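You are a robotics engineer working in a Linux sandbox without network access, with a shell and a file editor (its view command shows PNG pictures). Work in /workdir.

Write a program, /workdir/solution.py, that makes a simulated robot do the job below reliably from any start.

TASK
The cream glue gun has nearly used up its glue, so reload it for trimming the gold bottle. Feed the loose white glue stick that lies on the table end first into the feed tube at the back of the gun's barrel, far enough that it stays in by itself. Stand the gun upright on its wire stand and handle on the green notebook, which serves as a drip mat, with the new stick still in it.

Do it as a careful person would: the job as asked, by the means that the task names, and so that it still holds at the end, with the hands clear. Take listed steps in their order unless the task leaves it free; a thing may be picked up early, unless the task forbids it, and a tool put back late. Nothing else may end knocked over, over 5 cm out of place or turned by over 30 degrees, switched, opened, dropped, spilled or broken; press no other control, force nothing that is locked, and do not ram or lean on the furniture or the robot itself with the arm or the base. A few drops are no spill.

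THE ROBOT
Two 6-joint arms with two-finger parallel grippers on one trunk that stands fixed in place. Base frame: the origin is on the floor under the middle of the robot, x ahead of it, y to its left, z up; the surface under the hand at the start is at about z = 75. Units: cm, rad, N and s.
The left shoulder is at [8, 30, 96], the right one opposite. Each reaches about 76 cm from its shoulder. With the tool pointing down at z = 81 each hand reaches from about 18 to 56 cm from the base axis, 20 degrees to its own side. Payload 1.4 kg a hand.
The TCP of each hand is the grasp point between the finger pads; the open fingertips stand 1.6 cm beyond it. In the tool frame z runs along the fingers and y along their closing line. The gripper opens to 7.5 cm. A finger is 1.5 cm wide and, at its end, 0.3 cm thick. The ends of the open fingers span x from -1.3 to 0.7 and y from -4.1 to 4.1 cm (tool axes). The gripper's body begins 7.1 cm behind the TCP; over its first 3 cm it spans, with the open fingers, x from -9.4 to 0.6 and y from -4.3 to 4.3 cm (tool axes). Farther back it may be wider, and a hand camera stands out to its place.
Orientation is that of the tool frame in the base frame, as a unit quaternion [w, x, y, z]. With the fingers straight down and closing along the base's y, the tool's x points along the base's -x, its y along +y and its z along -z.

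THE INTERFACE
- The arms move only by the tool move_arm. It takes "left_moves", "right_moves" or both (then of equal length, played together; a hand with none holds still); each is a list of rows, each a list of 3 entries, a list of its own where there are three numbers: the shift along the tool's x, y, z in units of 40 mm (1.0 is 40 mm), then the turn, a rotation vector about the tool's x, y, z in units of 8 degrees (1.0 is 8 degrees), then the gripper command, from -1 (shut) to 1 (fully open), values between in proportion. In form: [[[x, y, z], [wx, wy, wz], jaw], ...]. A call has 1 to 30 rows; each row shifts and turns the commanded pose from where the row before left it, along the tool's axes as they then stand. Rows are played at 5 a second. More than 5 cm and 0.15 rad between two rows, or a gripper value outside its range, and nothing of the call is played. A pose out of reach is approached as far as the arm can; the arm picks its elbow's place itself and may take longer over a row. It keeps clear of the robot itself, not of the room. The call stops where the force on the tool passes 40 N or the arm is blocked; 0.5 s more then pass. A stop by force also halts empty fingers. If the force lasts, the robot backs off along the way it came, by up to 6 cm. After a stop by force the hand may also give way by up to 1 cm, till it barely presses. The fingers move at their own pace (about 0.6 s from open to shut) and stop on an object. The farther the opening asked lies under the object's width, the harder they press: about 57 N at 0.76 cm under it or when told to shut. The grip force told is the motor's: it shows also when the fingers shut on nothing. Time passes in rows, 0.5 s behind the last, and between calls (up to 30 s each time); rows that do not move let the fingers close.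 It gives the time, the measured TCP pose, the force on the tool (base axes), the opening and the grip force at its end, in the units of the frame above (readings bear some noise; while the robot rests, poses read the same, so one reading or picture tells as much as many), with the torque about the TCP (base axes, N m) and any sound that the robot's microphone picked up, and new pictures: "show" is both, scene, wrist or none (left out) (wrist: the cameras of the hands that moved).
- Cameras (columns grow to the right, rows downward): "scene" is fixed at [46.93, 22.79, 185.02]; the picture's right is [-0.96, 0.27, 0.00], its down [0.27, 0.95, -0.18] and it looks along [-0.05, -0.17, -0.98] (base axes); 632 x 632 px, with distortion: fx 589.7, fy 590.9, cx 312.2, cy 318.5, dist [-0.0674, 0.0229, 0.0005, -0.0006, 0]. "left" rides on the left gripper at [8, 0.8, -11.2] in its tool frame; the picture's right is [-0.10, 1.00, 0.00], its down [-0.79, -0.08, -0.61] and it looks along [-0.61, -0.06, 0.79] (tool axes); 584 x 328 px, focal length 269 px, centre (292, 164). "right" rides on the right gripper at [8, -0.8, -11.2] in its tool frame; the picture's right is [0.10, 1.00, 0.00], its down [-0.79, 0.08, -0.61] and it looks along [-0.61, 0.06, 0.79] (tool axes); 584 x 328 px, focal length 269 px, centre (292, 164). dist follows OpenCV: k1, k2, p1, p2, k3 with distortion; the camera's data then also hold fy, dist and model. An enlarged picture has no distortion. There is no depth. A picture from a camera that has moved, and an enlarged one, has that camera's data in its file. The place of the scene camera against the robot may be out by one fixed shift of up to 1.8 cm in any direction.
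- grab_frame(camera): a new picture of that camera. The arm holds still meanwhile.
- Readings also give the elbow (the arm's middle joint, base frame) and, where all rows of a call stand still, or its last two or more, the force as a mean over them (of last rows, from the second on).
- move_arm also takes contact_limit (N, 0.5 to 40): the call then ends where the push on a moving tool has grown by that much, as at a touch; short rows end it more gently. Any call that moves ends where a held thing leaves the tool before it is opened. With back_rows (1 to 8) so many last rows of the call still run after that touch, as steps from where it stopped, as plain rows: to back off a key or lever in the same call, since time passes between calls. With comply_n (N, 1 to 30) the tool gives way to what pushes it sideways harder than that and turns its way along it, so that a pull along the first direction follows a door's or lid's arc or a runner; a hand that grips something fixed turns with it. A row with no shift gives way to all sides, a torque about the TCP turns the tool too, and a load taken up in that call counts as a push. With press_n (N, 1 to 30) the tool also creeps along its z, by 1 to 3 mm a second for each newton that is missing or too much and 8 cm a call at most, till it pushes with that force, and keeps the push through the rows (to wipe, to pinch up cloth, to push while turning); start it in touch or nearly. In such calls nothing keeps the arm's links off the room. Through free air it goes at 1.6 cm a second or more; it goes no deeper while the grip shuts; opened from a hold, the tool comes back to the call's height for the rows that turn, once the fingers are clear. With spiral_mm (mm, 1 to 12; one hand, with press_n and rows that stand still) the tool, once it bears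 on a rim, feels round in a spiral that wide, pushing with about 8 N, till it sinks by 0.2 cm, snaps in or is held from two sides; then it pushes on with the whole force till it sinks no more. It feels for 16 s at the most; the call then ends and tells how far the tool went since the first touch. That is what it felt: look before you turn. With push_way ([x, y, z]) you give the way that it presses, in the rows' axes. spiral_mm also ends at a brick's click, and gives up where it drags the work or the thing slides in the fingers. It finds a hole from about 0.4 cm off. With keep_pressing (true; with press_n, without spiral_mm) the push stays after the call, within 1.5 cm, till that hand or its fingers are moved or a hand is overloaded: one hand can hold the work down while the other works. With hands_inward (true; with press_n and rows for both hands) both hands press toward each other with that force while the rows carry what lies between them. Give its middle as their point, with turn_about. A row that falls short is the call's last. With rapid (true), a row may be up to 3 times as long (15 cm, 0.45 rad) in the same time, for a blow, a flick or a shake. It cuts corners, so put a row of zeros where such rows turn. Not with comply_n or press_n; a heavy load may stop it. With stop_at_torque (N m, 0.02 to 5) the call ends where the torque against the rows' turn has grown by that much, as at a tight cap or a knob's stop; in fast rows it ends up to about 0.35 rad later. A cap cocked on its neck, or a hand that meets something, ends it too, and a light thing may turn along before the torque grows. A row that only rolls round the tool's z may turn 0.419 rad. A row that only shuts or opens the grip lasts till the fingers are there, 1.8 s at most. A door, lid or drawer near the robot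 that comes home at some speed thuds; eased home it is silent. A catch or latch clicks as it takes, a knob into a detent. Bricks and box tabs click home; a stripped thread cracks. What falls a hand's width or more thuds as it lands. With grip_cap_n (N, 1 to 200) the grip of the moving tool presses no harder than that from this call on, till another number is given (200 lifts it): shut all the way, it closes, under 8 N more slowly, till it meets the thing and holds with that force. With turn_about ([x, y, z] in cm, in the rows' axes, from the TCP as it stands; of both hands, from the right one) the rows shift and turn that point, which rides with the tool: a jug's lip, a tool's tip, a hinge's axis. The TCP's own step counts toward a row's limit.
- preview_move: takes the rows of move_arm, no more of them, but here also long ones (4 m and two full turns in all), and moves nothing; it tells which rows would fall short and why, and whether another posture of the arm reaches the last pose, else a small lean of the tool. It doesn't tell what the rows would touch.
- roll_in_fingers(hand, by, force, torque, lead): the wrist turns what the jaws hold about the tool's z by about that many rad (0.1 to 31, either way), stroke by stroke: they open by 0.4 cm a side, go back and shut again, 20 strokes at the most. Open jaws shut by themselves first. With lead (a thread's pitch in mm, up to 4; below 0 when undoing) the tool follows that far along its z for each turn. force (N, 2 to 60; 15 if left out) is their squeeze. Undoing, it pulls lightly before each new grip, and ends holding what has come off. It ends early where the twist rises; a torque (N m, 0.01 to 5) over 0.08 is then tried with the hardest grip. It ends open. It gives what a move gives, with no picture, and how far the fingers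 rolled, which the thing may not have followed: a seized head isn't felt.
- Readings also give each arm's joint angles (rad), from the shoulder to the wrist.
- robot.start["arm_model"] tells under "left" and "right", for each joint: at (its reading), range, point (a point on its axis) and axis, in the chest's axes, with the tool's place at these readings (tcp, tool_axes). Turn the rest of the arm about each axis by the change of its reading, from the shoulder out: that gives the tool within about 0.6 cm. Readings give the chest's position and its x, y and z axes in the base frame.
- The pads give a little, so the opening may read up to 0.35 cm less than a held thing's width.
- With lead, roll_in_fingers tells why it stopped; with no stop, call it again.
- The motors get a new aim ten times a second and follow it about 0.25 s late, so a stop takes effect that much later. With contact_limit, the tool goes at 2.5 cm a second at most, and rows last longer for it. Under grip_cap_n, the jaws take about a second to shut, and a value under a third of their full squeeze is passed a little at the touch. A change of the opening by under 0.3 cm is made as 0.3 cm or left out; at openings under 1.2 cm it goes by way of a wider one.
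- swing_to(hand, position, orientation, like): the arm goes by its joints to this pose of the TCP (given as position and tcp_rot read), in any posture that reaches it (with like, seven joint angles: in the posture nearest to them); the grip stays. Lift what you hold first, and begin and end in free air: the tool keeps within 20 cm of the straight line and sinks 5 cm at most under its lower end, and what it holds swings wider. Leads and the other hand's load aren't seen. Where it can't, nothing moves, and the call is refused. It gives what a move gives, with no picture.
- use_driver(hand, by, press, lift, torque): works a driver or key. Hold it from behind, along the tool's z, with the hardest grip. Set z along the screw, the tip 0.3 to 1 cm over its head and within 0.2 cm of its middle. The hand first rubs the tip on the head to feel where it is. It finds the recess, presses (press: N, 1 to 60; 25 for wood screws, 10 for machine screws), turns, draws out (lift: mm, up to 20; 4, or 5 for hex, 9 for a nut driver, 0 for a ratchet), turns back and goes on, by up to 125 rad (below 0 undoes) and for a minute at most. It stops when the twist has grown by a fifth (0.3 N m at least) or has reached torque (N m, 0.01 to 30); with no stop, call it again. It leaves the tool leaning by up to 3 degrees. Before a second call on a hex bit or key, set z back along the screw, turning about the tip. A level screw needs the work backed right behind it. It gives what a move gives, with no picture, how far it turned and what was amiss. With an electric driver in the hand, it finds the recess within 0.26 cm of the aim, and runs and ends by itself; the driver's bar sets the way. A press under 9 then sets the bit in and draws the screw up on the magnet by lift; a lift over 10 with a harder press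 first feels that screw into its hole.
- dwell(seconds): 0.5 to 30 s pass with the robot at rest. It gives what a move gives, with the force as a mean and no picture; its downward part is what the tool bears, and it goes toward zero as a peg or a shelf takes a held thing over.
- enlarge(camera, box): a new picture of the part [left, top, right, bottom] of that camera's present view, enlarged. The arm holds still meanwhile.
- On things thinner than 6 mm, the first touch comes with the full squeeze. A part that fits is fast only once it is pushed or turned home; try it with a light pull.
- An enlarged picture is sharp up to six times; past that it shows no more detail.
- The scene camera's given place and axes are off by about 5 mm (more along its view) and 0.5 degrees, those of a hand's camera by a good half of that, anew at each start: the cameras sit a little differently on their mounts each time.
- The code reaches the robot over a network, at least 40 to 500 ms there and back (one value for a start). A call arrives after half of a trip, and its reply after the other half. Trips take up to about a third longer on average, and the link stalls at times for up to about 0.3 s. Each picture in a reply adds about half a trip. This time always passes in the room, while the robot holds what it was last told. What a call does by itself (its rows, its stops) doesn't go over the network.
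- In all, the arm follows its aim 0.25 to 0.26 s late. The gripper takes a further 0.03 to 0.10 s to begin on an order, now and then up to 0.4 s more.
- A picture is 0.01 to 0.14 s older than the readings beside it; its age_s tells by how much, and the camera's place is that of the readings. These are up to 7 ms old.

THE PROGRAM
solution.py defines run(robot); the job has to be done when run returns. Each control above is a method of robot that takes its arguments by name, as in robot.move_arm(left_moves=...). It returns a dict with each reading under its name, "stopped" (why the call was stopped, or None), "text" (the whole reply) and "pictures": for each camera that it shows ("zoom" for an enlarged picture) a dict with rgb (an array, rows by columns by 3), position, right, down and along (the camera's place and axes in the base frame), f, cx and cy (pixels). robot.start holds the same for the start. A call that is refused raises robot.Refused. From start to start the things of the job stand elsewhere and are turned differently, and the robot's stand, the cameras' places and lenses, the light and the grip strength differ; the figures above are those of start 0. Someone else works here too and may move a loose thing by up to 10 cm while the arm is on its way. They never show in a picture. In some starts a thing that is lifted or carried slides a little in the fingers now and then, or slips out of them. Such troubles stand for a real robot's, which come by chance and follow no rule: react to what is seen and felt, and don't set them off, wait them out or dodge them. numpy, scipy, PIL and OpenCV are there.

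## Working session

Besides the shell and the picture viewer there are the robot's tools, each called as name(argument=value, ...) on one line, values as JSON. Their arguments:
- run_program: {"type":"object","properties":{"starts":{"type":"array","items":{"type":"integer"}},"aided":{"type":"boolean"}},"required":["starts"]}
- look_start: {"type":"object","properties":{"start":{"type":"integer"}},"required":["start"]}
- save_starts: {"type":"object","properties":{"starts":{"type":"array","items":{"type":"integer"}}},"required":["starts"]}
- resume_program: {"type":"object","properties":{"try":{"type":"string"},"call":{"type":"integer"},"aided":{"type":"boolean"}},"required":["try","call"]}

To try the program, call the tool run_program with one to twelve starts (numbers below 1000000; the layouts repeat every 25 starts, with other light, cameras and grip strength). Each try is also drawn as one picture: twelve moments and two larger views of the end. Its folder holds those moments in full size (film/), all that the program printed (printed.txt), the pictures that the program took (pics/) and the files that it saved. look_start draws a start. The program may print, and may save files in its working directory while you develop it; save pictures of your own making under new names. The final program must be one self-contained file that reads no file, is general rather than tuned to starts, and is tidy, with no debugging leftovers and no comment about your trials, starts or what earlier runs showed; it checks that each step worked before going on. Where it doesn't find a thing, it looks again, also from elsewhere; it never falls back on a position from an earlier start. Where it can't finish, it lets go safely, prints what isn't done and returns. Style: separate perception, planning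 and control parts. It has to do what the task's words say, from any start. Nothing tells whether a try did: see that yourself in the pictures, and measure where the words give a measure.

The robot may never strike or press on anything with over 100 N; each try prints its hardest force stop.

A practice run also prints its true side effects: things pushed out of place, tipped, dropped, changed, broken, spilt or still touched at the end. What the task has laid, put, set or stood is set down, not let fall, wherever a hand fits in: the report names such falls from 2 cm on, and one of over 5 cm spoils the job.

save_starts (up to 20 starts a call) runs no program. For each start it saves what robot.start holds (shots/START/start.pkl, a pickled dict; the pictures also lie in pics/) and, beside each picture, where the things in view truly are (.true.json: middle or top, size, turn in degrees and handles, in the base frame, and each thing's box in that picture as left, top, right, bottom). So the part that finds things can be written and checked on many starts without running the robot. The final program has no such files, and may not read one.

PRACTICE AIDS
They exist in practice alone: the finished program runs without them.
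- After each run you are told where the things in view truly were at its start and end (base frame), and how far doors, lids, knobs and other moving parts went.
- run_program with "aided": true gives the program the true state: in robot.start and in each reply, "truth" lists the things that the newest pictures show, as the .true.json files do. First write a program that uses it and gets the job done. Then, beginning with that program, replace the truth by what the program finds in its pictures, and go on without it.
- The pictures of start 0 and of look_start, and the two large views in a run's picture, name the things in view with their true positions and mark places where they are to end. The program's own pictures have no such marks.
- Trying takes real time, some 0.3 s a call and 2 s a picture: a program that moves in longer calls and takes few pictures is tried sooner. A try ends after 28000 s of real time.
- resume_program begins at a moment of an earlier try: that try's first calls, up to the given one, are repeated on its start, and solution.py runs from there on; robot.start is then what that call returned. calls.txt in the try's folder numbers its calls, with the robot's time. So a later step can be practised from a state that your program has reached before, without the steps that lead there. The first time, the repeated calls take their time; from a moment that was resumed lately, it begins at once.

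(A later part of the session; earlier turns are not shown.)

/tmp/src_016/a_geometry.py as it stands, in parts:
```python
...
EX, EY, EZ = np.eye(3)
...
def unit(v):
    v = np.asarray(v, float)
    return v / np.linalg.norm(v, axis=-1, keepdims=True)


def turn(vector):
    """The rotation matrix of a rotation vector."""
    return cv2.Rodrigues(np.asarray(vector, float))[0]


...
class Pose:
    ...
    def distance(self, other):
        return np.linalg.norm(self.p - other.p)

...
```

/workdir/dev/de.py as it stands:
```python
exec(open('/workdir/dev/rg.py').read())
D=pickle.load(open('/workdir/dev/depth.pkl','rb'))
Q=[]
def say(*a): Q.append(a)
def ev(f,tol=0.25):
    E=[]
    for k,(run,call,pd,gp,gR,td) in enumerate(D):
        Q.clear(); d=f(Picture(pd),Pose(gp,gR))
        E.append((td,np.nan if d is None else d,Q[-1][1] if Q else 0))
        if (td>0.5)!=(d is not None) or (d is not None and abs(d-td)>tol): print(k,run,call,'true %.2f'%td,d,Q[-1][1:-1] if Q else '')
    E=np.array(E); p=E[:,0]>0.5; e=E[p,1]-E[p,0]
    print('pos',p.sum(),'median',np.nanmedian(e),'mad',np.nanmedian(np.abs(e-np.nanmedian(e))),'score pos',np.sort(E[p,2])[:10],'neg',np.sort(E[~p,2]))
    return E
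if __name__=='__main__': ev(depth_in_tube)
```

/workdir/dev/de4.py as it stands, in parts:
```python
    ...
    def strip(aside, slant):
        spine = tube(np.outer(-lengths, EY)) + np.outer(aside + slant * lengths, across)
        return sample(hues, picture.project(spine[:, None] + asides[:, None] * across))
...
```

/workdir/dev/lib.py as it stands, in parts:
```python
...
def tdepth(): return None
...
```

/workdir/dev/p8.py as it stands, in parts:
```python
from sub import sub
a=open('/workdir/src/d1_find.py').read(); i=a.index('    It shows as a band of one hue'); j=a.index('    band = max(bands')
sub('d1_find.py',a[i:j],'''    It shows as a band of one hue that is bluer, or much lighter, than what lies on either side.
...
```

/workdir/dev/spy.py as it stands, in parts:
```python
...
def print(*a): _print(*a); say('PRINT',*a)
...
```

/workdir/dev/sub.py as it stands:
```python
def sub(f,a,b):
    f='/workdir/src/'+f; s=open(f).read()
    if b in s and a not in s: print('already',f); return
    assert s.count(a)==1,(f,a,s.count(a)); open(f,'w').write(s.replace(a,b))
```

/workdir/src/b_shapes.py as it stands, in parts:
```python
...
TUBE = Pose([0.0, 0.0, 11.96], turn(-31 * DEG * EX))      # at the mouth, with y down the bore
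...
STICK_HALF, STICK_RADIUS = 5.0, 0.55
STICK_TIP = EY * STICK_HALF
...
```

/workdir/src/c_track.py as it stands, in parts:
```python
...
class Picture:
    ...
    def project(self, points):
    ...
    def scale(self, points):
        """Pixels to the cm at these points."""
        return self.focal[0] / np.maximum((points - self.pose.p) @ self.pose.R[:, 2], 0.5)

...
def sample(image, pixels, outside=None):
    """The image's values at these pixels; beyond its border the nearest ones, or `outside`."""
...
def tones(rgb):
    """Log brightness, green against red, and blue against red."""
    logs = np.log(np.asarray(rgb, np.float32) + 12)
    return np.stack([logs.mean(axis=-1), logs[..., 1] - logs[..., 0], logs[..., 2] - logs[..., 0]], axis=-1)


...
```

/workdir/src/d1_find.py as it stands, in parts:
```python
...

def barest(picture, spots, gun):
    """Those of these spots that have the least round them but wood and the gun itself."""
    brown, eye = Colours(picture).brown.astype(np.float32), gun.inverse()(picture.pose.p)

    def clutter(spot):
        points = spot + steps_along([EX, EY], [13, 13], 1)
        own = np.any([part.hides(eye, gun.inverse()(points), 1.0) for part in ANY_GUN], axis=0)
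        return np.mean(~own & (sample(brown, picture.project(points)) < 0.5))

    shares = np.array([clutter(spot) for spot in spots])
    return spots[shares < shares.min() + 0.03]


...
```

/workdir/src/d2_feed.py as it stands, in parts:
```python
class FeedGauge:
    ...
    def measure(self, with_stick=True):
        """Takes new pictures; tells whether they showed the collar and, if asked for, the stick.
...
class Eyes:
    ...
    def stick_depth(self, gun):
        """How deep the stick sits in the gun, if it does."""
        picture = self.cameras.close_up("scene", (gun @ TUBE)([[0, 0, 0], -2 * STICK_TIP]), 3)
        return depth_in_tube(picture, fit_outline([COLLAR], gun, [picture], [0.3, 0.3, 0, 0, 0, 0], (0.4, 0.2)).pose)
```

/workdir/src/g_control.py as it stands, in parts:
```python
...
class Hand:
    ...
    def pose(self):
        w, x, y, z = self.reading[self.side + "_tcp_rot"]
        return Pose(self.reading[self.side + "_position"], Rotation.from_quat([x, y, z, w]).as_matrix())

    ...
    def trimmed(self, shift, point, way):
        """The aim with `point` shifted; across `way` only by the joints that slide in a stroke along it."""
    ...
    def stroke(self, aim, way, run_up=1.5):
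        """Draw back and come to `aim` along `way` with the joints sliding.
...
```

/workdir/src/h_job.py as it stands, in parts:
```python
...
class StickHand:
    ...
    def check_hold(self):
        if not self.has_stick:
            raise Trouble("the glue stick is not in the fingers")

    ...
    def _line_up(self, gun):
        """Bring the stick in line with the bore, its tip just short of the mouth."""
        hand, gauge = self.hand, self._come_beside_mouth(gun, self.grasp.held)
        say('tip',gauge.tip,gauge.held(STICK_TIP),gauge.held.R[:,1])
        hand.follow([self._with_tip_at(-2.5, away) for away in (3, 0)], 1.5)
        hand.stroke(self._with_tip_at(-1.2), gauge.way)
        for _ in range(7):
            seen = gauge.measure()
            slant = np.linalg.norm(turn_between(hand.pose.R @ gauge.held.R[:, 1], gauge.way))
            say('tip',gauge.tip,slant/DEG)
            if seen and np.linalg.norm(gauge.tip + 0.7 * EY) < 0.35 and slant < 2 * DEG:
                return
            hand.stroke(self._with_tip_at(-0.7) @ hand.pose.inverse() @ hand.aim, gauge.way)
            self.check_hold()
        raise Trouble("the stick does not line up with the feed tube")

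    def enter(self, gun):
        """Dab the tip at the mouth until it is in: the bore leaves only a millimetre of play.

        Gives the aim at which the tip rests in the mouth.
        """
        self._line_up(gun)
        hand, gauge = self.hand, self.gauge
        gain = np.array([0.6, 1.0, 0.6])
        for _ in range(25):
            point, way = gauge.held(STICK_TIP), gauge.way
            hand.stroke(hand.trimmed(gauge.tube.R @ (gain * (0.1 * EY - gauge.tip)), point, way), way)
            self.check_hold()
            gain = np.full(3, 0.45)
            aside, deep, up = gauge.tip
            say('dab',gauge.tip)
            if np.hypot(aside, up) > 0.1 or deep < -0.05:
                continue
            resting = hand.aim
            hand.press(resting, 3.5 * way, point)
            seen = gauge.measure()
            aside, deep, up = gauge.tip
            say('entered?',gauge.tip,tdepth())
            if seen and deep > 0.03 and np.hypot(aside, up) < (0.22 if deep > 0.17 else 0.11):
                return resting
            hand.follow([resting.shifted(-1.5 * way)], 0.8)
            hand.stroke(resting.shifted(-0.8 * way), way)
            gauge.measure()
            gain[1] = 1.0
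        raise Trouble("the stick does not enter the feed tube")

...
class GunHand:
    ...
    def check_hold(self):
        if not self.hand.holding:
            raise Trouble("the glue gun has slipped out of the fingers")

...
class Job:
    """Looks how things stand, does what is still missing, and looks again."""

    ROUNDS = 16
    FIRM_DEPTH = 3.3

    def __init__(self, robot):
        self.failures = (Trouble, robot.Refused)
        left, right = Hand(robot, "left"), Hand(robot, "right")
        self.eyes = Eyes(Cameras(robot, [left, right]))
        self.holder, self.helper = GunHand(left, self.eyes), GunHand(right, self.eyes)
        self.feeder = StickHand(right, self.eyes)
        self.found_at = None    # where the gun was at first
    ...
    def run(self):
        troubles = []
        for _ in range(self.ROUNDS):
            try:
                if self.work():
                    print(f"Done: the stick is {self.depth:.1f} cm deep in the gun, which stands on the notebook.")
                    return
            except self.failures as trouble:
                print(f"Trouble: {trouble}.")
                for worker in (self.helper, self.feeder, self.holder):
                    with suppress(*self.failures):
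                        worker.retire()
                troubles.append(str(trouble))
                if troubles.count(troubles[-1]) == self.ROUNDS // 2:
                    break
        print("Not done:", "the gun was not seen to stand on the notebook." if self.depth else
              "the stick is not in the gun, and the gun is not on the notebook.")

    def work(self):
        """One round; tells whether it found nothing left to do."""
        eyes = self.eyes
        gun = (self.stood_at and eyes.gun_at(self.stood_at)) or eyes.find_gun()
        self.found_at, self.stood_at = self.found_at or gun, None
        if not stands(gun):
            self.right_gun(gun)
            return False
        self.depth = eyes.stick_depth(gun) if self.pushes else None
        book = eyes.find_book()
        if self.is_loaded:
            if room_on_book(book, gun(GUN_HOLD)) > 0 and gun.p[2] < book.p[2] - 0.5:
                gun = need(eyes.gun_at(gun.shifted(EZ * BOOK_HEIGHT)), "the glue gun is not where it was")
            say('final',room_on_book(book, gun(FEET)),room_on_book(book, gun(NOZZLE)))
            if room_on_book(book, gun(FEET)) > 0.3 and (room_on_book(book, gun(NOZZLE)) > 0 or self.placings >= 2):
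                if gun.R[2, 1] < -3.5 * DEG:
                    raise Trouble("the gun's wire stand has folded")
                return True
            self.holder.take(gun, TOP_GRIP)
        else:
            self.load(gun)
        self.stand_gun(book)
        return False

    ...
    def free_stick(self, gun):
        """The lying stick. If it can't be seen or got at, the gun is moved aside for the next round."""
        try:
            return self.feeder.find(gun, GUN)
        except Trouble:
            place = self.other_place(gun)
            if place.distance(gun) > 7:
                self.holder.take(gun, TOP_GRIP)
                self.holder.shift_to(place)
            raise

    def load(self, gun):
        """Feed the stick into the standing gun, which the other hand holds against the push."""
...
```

View /workdir/pics/m.png

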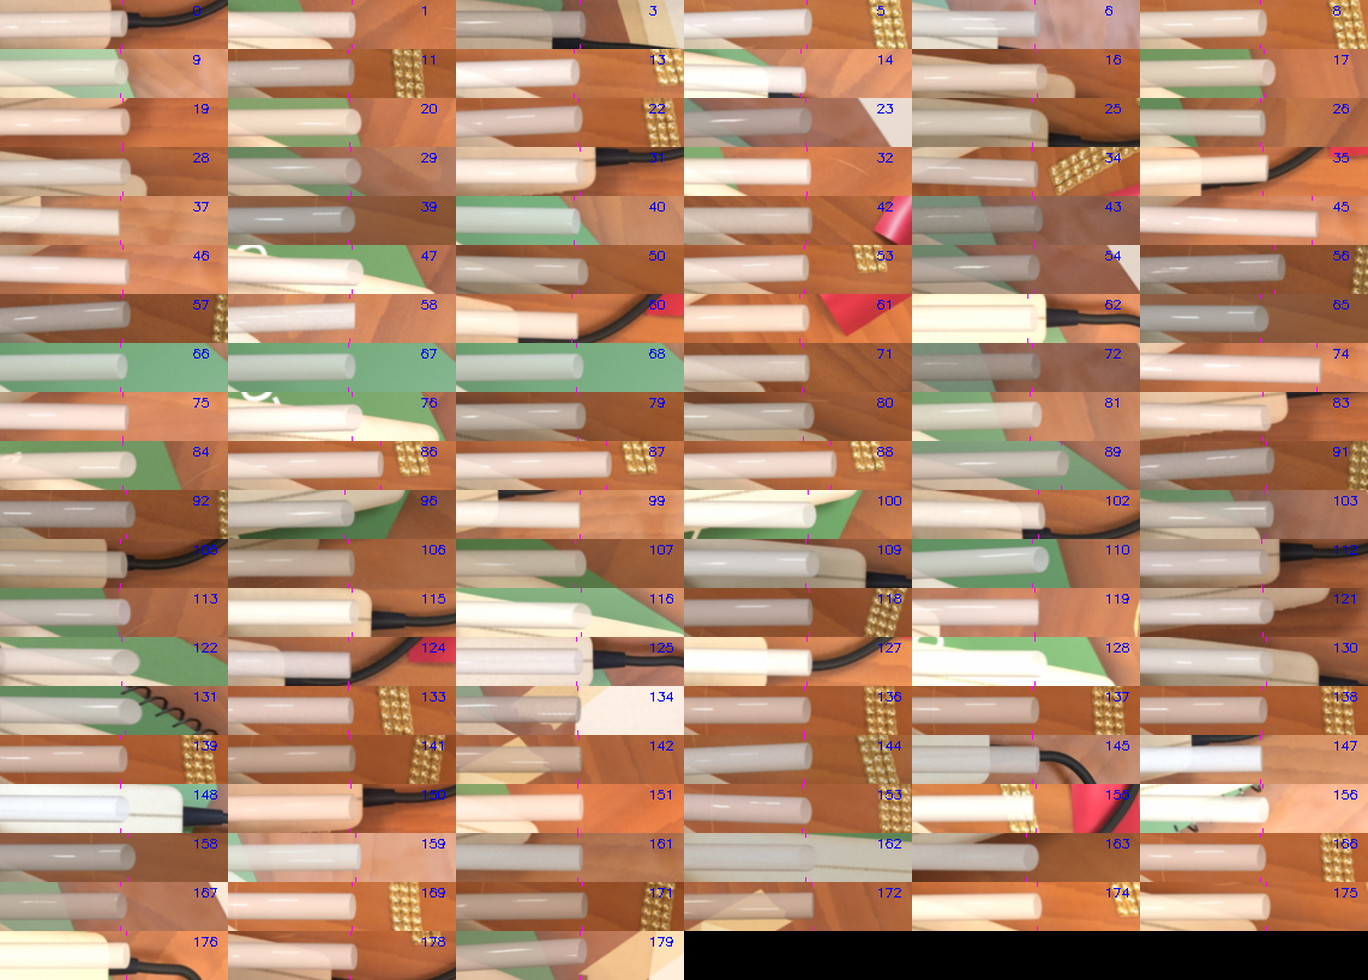

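```bash
cd /workdir/dev; export OMP_NUM_THREADS=1 OPENBLAS_NUM_THREADS=1; cat > de5.py <<'EOF'
import pickle,numpy as np
from scipy import ndimage
np.set_printoptions(precision=2,suppress=True,linewidth=200)
ramp=lambda v,a,b:np.clip((v-a)/(b-a),0,1)
L,C=pickle.load(open('/tmp/de4.pkl','rb'))
def feats(s,c):
    h=ndimage.gaussian_filter(s,(1.5,1.5,0))*[.25,1,1]
    left,*inner,right=(h[:,i] for i in(4,14,20,26,36))
    light, green, blue = np.transpose([inner[0] - left, inner[2] - right])
    contrast = np.maximum(blue - green, light - 0.075).min(axis=1)
    own = np.median(inner, axis=0)
    unlike = np.linalg.norm(own - np.median(own[L < 4], axis=0), axis=1)
    band=ramp(contrast, 0.015, 0.045) * ramp(unlike, 0.3, 0.15)
    g=np.linalg.norm(ndimage.gaussian_filter(s,(2.5,.8,0),order=(0,1,0)),axis=-1)
    e=np.minimum(g[:,6:13].max(1),g[:,28:35].max(1))
    edge=ramp(e,.005,.012)* ramp(unlike, 0.3, 0.15)
    ga=np.linalg.norm(ndimage.gaussian_filter(s,(.8,1.2,0),order=(1,0,0)),axis=-1)
    ga=ndimage.maximum_filter1d(ga,3,axis=0)
    cap=np.mean([np.roll(ramp(ga[:,20+j],.006,.02),-int(round(c*np.sqrt(121-j*j)))) for j in range(-8,9)],axis=0)
    return band,edge,cap,e,ramp(unlike, 0.3, 0.15)
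F=[feats(c[2],c[4]) for c in C]
P=[i for i,c in enumerate(C) if c[1]>.5]; N=[i for i,c in enumerate(C) if c[1]<.5 and i not in(70,95,164)]
for j in (0,1): print('presence',np.sort([F[i][j][L<5.5].mean() for i in P])[:6],np.sort([F[i][j][L<5.5].mean() for i in N])[-6:])
print(np.sort([np.median(F[i][3][L<5.5]) for i in P])[:12], [round(float(np.median(F[i][3][(L>6.6)&(L<7.3)])),4) for i in(162,148,109,130)])
for wb,we,wc in((1,0,0),(0,1,0),(1,1,0),(1,0,.5),(1,1,.5),(1,1,1),(1,1,2),(0,1,1)):
    e=np.array([10-L[(np.cumsum(wb*(F[i][0]-.5)+we*(F[i][1]-.5))*.05+wc*F[i][2]).argmax()]-C[i][1] for i in P])
    print(wb,we,wc,'med %.2f mad %.3f'%(np.median(e),np.median(np.abs(e-np.median(e)))),[(P[i],round(float(e[i]),2)) for i in np.where(np.abs(e-np.median(e))>.25)[0]])
EOF
python3 de5.py
```

```text
presence [0.28 0.55 0.64 0.64 0.66 0.68] [0.03 0.03 0.05 0.05 0.11 0.11]
presence [1. 1. 1. 1. 1. 1.] [0.97 1.   1.   1.   1.   1.  ]
[0.04 0.05 0.05 0.05 0.05 0.05 0.05 0.05 0.06 0.06 0.06 0.06] [0.0183, 0.0034, 0.0896, 0.0772]
1 0 0 med -0.15 mad 0.092 [(37, 0.13), (60, 0.44), (84, -0.46), (109, -0.51), (110, -0.55), (122, -0.45), (128, 2.14), (131, -0.54), (155, 0.16), (156, 4.55), (162, 3.87)]
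0 1 0 med -0.16 mad 0.093 [(37, 0.13), (47, -0.48), (62, -0.74), (84, -0.46), (109, -2.16), (110, -0.6), (122, -0.6), (130, -0.49), (131, -0.64), (155, 0.16), (162, -4.38), (174, 0.1)]
1 1 0 med -0.15 mad 0.090 [(37, 0.13), (62, -0.74), (84, -0.46), (109, -0.56), (110, -0.6), (122, -0.45), (128, 1.84), (131, -0.54), (155, 0.16)]
1 0 0.5 med -0.14 mad 0.066 [(37, 0.13), (62, -0.44), (122, -0.4), (128, 2.14), (131, -0.44), (155, 0.16), (156, 4.55)]
1 1 0.5 med -0.14 mad 0.068 [(37, 0.13), (62, -0.74), (110, -0.4), (122, -0.4), (131, -0.44), (155, 0.16)]
1 1 1 med -0.14 mad 0.068 [(37, 0.13), (62, -0.74), (122, -0.4), (131, -0.44), (155, 0.16)]
1 1 2 med -0.13 mad 0.062 [(37, 0.13), (62, -0.74), (122, -0.4), (131, -0.44), (155, 0.16)]
0 1 1 med -0.14 mad 0.068 [(25, -0.4), (37, 0.13), (62, -0.74), (109, -2.16), (122, -0.4), (125, -0.6), (131, -0.44), (155, 0.16), (162, -4.38)]
```

```bash
cd /workdir/dev; export OMP_NUM_THREADS=1 OPENBLAS_NUM_THREADS=1; sed -i 's/edge=ramp(e,.005,.012)/edge=ramp(e,.015,.04)/; s/ramp(ga\[:,20+j\],.006,.02)/ramp(ga[:,20+j],.01,.04)/' de5.py; python3 de5.py; grep -n "def depth_in_tube" -A24 ../src/d1_find.py | head -40; grep -n "view" ../src/h_job.py
```

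```text
presence [0.28 0.55 0.64 0.64 0.66 0.68] [0.03 0.03 0.05 0.05 0.11 0.11]
presence [0.94 0.94 0.95 0.97 0.98 0.99] [0.81 0.82 0.82 0.83 0.86 0.91]
[0.04 0.05 0.05 0.05 0.05 0.05 0.05 0.05 0.06 0.06 0.06 0.06] [0.0183, 0.0034, 0.0896, 0.0772]
1 0 0 med -0.15 mad 0.092 [(37, 0.13), (60, 0.44), (84, -0.46), (109, -0.51), (110, -0.55), (122, -0.45), (128, 2.14), (131, -0.54), (155, 0.16), (156, 4.55), (162, 3.87)]
0 1 0 med -0.14 mad 0.081 [(25, -0.4), (37, 0.13), (60, 0.29), (84, -0.46), (109, -2.16), (110, -0.55), (122, -0.6), (130, -0.49), (131, -0.64), (155, 0.16), (162, -4.38)]
1 1 0 med -0.15 mad 0.085 [(37, 0.13), (60, 0.39), (84, -0.46), (109, -0.56), (110, -0.55), (122, -0.45), (128, 1.84), (131, -0.54), (155, 0.16)]
1 0 0.5 med -0.12 mad 0.056 [(37, 0.13), (62, -0.44), (122, -0.4), (128, 2.14), (131, -0.39), (155, 0.16), (156, 4.55)]
1 1 0.5 med -0.13 mad 0.058 [(37, 0.13), (62, -0.44), (110, -0.4), (122, -0.4), (131, -0.44), (155, 0.16)]
1 1 1 med -0.13 mad 0.055 [(37, 0.13), (62, -0.44), (122, -0.4), (131, -0.39), (155, 0.16)]
1 1 2 med -0.12 mad 0.053 [(37, 0.13), (62, -0.44), (131, -0.39), (155, 0.16)]
0 1 1 med -0.12 mad 0.056 [(25, -0.4), (37, 0.13), (62, -0.44), (109, -2.16), (131, -0.39), (155, 0.16), (162, -4.38)]
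145:def depth_in_tube(picture, gun):
146-    """How deep the stick sits in the gun, going by how far it stands out; None if it is not there.
147-
148-    It shows as a band of one hue that is bluer, or much lighter, than what lies on either side.
149-    """
150-    tube = gun @ TUBE
151-    lengths = np.arange(1.0, 2 * STICK_HALF, 0.05)
152-    blurred = cv2.GaussianBlur(picture.rgb.astype(np.float32), (0, 0), 0.08 * picture.scale(tube.p))
153-    hues = tones(blurred) * np.float32([0.25, 1, 1])
154-    across = unit(np.cross(tube.R[:, 1], tube.p - picture.pose.p))
155-    bands = []
156-    for aside, slant in product((-0.15, 0, 0.15), np.arange(-0.1, 0.11, 0.02)):
157-        spine = tube(np.outer(-lengths, EY)) + np.outer(aside + slant * lengths, across)
158-        left, *inner, right = (sample(hues, picture.project(spine + x * across)) for x in (-0.8, -0.3, 0, 0.3, 0.8))
159-        light, green, blue = np.transpose([inner[0] - left, inner[2] - right])
160-        contrast = np.maximum(blue - green, light - 0.075).min(axis=1)
161-        own = np.median(inner, axis=0)
162-        unlike = np.linalg.norm(own - np.median(own[lengths < 4], axis=0), axis=1)
163-        bands.append(ramp(contrast, 0.015, 0.045) * ramp(unlike, 0.3, 0.15))
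164-    band = max(bands, key=np.sum)
165-    end_face = 0.2      # the band seems longer by what shows of it
166-    depth = 2 * STICK_HALF + end_face - lengths[np.cumsum(band - 0.5).argmax()]
167-    say('stick_depth',band[lengths < 5.5].mean(),depth,tdepth())
168-    return depth if band[lengths < 5.5].mean() > 0.5 else None
169-
24:        self.view = None        # the hand's picture of the stick as it was picked up
55:                    self.view = self.eyes.view_of_held_stick(hand, self.grasp.held)
88:        """Bring the hand, with the stick or without, to where its camera has the tube in view."""
90:        gauge = FeedGauge(self.eyes.cameras, hand, gun, held, self.view)
```

```bash
cd /workdir/dev; export OMP_NUM_THREADS=1 OPENBLAS_NUM_THREADS=1; cat > /tmp/p3.py <<'EOF'
f='/workdir/src/d1_find.py'; s=open(f).read()
if 'class Strip' not in s:
    a=s.index('def depth_in_tube('); b=s.index('def barest(')
    s=s[:a]+'''class Strip:
    """A straightened piece of a picture, along a line on which a stick may stand out of the tube."""

    STEP = 0.05
    LENGTHS = np.arange(1.0, 2 * STICK_HALF, STEP)
    ASIDES = np.arange(-20, 21) * STEP
    ROOT = LENGTHS < 5.2     # this much of a stick shows however well it is fed

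    def __init__(self, picture, tone, tube, aside, slant):
        sight = unit(tube(-STICK_TIP) - picture.pose.p)
        across = unit(np.cross(tube.R[:, 1], sight))
        spine = tube(np.outer(-self.LENGTHS, EY)) + np.outer(aside + slant * self.LENGTHS, across)
        self.tone = sample(tone, picture.project(spine[:, None] + np.outer(self.ASIDES, across)))
        self.bulge = abs(sight @ tube.R[:, 1])      # of the end face's outline

    def _steepness(self, blur, order):
        return np.linalg.norm(ndimage.gaussian_filter(self.tone, (*blur, 0), (*order, 0)), axis=-1)

    def centring(self):
        """Is greatest where a straight edge runs along either side of the stick's place."""
        edges = np.linalg.norm(np.gradient(np.median(self.tone[self.ROOT], axis=0), axis=0), axis=-1)
        return np.prod([edges @ ramp(np.abs(self.ASIDES - side * STICK_RADIUS), 0.1, 0) for side in (-1, 1)])

    def band(self):
        """For each length: whether the middle keeps its hue, and whether it is bluer or lighter than both sides."""
        hues = ndimage.gaussian_filter(self.tone, (1.5, 1.5, 0)) * [0.25, 1, 1]
        left, *inner, right = (hues[:, np.abs(self.ASIDES - x).argmin()] for x in (-0.8, -0.3, 0, 0.3, 0.8))
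        light, green, blue = np.transpose([inner[0] - left, inner[2] - right])
        own = np.median(inner, axis=0)
        alike = ramp(np.linalg.norm(own - np.median(own[self.ROOT], axis=0), axis=1), 0.3, 0.15)
        return np.array([alike, ramp(np.maximum(blue - green, light - 0.075).min(axis=1), 0.015, 0.045)])

    def presence(self):
        return self.band().prod(axis=0)[self.ROOT].mean()

    def end(self):
        """The length at which the band and its two edges end in a face."""
        (alike, stands_out), sideways = self.band(), self._steepness((2.5, 0.8), (0, 1))
        edges = [sideways[:, np.abs(self.ASIDES - side * STICK_RADIUS) < 0.17].max(axis=1) for side in (-1, 1)]
        body = alike * (stands_out + ramp(np.minimum(*edges), 0.015, 0.04)) - 1
        lengthways = ramp(ndimage.maximum_filter1d(self._steepness((0.8, 1.2), (1, 0)), 3, axis=0), 0.01, 0.04)
        face = [np.interp(self.LENGTHS + self.bulge * np.sqrt(STICK_RADIUS ** 2 - x ** 2), self.LENGTHS, line)
                for x, line in zip(self.ASIDES, lengthways.T) if abs(x) < 0.42]
        return self.LENGTHS[np.argmax(np.cumsum(body) * self.STEP + 2 * np.mean(face, axis=0))]


def depth_in_tube(picture, gun):
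    """How deep the stick sits in the gun, going by how far it stands out; None if it is not there."""
    tube = gun @ TUBE
    tone = tones(cv2.GaussianBlur(picture.rgb.astype(np.float32), (0, 0), 0.03 * picture.scale(tube.p)))
    strips = [Strip(picture, tone, tube, aside, slant)
              for aside, slant in product(np.linspace(-0.15, 0.15, 7), np.linspace(-0.1, 0.1, 21))]
    say('stick_depth',max(strip.presence() for strip in strips[::3]),10.1-max(strips, key=Strip.centring).end(),tdepth())
    if not any(strip.presence() > 0.45 for strip in strips[::3]):
        return None
    return 2 * STICK_HALF + 0.1 - max(strips, key=Strip.centring).end()


'''+s[b:]
    open(f,'w').write(s)
EOF
python3 /tmp/p3.py; time python3 de.py
```

```text
25 016_start34 82 true 4.00 3.699999999999995 (np.float64(1.0), np.float64(3.699999999999995))
62 021_start50 179 true 4.19 3.7999999999999954 (np.float64(0.858149603935003), np.float64(3.7999999999999954))
70 021_start53 201 true -15.73 3.9999999999999947 (np.float64(1.0), np.float64(3.9999999999999947))
83 021_start57 156 true 3.89 4.199999999999996 (np.float64(1.0), np.float64(4.199999999999996))
95 025_start51 355 true -0.73 4.099999999999995 (np.float64(1.0), np.float64(4.099999999999995))
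110 028_start81 121 true 3.95 3.649999999999995 (np.float64(0.8041188998798293), np.float64(3.649999999999995))
122 028_start85 111 true 3.90 3.649999999999995 (np.float64(1.0), np.float64(3.649999999999995))
125 028_start86 109 true 3.95 3.699999999999995 (np.float64(1.0), np.float64(3.699999999999995))
131 033_start16 111 true 3.79 3.4999999999999947 (np.float64(0.9942780542409136), np.float64(3.4999999999999947))
155 034_start217 89 true 3.84 4.099999999999995 (np.float64(1.0), np.float64(4.099999999999995))
164 034_start244 223 true -10210.60 4.149999999999995 (np.float64(0.9649373113458592), np.float64(4.149999999999995))
pos 117 median -0.021083615727945038 mad 0.0559690423223147 score pos [0.71 0.72 0.77 0.8  0.82 0.86 0.93 0.96 0.97 0.97] neg [0.   0.   0.   0.   0.   0.   0.   0.   0.   0.   0.   0.   0.01 0.01 0.01 0.01 0.01 0.01 0.01 0.01 0.01 0.01 0.01 0.01 0.01 0.02 0.02 0.02 0.02 0.02 0.02 0.02 0.02 0.02 0.02 0.02 0.03 0.03 0.03
 0.03 0.03 0.03 0.04 0.04 0.04 0.04 0.05 0.05 0.05 0.06 0.06 0.06 0.06 0.06 0.07 0.07 0.07 0.08 0.11 0.11 0.17 0.96 1.   1.  ]
real	0m27.042s
user	0m25.336s
sys	0m0.925s
```

```bash
cd /workdir/dev; export OMP_NUM_THREADS=1 OPENBLAS_NUM_THREADS=1; cat > /tmp/p4.py <<'EOF'
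exec(open('/workdir/dev/sub.py').read())
sub('d1_find.py','''    if not any(strip.presence() > 0.45 for strip in strips[::3]):
        return None
    return 2 * STICK_HALF + 0.1 - max(strips, key=Strip.centring).end()
''','''    if max(strip.presence() for strip in strips) < 0.45:
        return None
    seeming_length = 2 * STICK_HALF + 0.1
    return seeming_length - max(strips, key=Strip.centring).end()
''')
sub('d1_find.py',"max(strip.presence() for strip in strips[::3]),10.1","max(strip.presence() for strip in strips),10.1")
sub('h_job.py','''        Gives the aim at which the tip rests in the mouth.
        """
        self._line_up(gun)
        hand, gauge = self.hand, self.gauge
        gain = np.array([0.6, 1.0, 0.6])
        for _ in range(25):
            point, way = gauge.held(STICK_TIP), gauge.way
            hand.stroke(hand.trimmed(gauge.tube.R @ (gain * (0.1 * EY - gauge.tip)), point, way), way)
            self.check_hold()
            gain = np.full(3, 0.45)
            aside, deep, up = gauge.tip
''','''        If it keeps landing on the rim, spots round the middle are tried. Gives the aim at which
        the tip rests in the mouth.
        """
        self._line_up(gun)
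        hand, gauge = self.hand, self.gauge
        gain, misses = np.array([0.6, 1.0, 0.6]), 0
        for _ in range(25):
            point, way = gauge.held(STICK_TIP), gauge.way
            spot = 0.12 * (misses > 1) * turn(2.4 * misses * EY) @ EX
            hand.stroke(hand.trimmed(gauge.tube.R @ (gain * (spot + 0.1 * EY - gauge.tip)), point, way), way)
            self.check_hold()
            gain = np.full(3, 0.45)
            aside, deep, up = gauge.tip - spot
''')
sub('h_job.py','''            gauge.measure()
            gain[1] = 1.0
''','''            gauge.measure()
            gain[1], misses = 1.0, misses + 1
''')
sub('h_job.py','''    ROUNDS = 16
''','''    ROUNDS = 24
    PATIENCE = 8        # how often the same trouble may come up
''')
sub('h_job.py','== self.ROUNDS // 2:','== self.PATIENCE:')
sub('h_job.py','''        self.depth = eyes.stick_depth(gun) if self.pushes else None
''','''        depth = eyes.stick_depth(gun) if self.pushes else None
        self.depth = self.depth if depth and self.is_loaded else depth
''')
sub('h_job.py','''            if place.distance(gun) > 7:
''','''            if place.distance(gun) > 7 and not self.placings:
''')
EOF
python3 /tmp/p4.py; cd ..; python3 dev/final.py; sh dev/mk.sh dev/none.py; cat dev/ev.py; cat dev/spy.py
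```

```text
undefined set()
1867 lines
from lib import *
import os
def ev(d):
    L=pickle.load(open(d+'/log.pkl','rb'))
    first={};last={}
    for n,r in L:
        for t in r.get('truth') or []:
            first.setdefault(t['name'],t); last[t['name']]=t
    log=open(d+'/log.txt').read().split('\n'); pr=open(d+'/printed.txt').read().strip().replace('\n',' | ')
    T=[r['time_s'] for n,r in L if 'time_s' in r][-1]
    out=f"{os.path.basename(d)} {len(L)}c {T:.0f}s"
    if 'glue gun' in last:
        g,b,s,tb=(last[k] for k in('glue gun','notebook','glue stick','glue gun feed tube'))
        ds=[9-np.linalg.norm(np.array(tr(r,'glue stick')['centre'])-np.array(tr(r,'glue gun feed tube')['top'])) for n,r in L[-25:] if tr(r,'glue stick') and tr(r,'glue gun feed tube')]
        gun=Pose.level(*g['centre'][:2],g['centre'][2]-6.4,(g['yaw']+90)*DEG)@Pose([0,-2.33,0])
        book=Pose.level(*b['centre'],(b['yaw']+(90 if b['size'][0]>b['size'][1] else 0))*DEG)
        out+=f" depth {np.mean(ds) if ds[-1]>-100 else 99:.2f} tilt {g['tilt']} z {g['centre'][2]} feet {room_on_book(book,gun(FEET)):.1f} noz {room_on_book(book,gun(NOZZLE)):.1f} yaw {g['yaw']+90:.0f} stand {last['wire stand']['now']}"
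        mv=[]
        for k in first:
            if 'centre' in first[k] and not any(w in k for w in('glue gun','wire stand','heat switch','loaded')) and k!='glue stick':
                dd=np.linalg.norm(np.array(first[k]['centre'])-last[k]['centre'])
                ck=[c for c in first[k] if 'corner' in c]
                if ck:
                    ang=lambda t:np.arctan2(*(np.array(t[ck[0]])[[2,3]].mean(0)-np.array(t[ck[0]])[[0,1]].mean(0))[1::-1])/DEG
                    da=wrapped(ang(last[k])-ang(first[k]),360)
                else: da=wrapped(last[k].get('yaw',0)-first[k].get('yaw',0),360)
                if dd>0.7 or abs(da)>4: mv.append(f"{k.split()[0][:6]}.{k.split()[-1][:6]} {dd:.1f}/{da:.0f}")
        out+=' moved: '+', '.join(mv)
    print(out+('\n     '+pr if pr else ''))
for a in sys.argv[1:]:
    for d in sorted(glob.glob(f'/workdir/runs/{a}*'),key=lambda d:int(d.split('start')[1])): ev(d)

# ---- development only: log every reply ----
import pickle as _pk, traceback as _tb
np.set_printoptions(precision=2,suppress=True,linewidth=200)
LOG=[]; TAG=['']; TRUTH={}; LINES=[]
def say(*a): LINES.append(f'[{len(LOG)-1}] '+' '.join(str(round(float(x),2)) if isinstance(x,(float,np.floating)) else str(x) for x in a))
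class Spy:
    def __init__(s,r):
        s._r=r; s.start=r.start; s.Refused=r.Refused; s._note('start',r.start)
    def _note(s,n,rep):
        LOG.append((TAG[0] or n,rep)); TAG[0]=''
        for t in rep.get('truth') or []: TRUTH[t['name']]=t
        if rep.get('stopped'): say('STOPPED',rep['stopped'])
        for l in rep.get('text','').split('\n'):
            if 'out of reach' in l or 'sound' in l or 'heard' in l: say('TEXT',l)
    def __getattr__(s,n):
        def f(**kw):
            rep=getattr(s._r,n)(**kw); s._note(n+':'+kw.get('camera',''),rep); return rep
        return f
_note0=Hand.note
def _note(self,reading,aim):
    ok=_note0(self,reading,aim); LOG[-1][1]['_aim_'+self.side]=(self.aim.p,self.aim.R); return ok
Hand.note=_note
def tdepth():
    s=TRUTH.get('glue stick'); tb=TRUTH.get('glue gun feed tube')
    if not s or not tb: return None
    if s['centre'][2]<0: return 9.99
    return float(9-np.linalg.norm(np.array(s['centre'])-np.array(tb['top'])))
_print=print
def print(*a): _print(*a); say('PRINT',*a)
def gt():
    t=TRUTH.get('glue gun'); return t and (t['centre'],t['yaw']+90,t['tilt'])
def tag(t): TAG[0]=t
def _wrap(fn):
    def run(robot):
        try: fn(Spy(robot))
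        except Exception: print(_tb.format_exc()[-900:])
        finally:
            _pk.dump(LOG,open('log.pkl','wb')); open('log.txt','w').write('\n'.join(LINES)+'\n')
    return run
```

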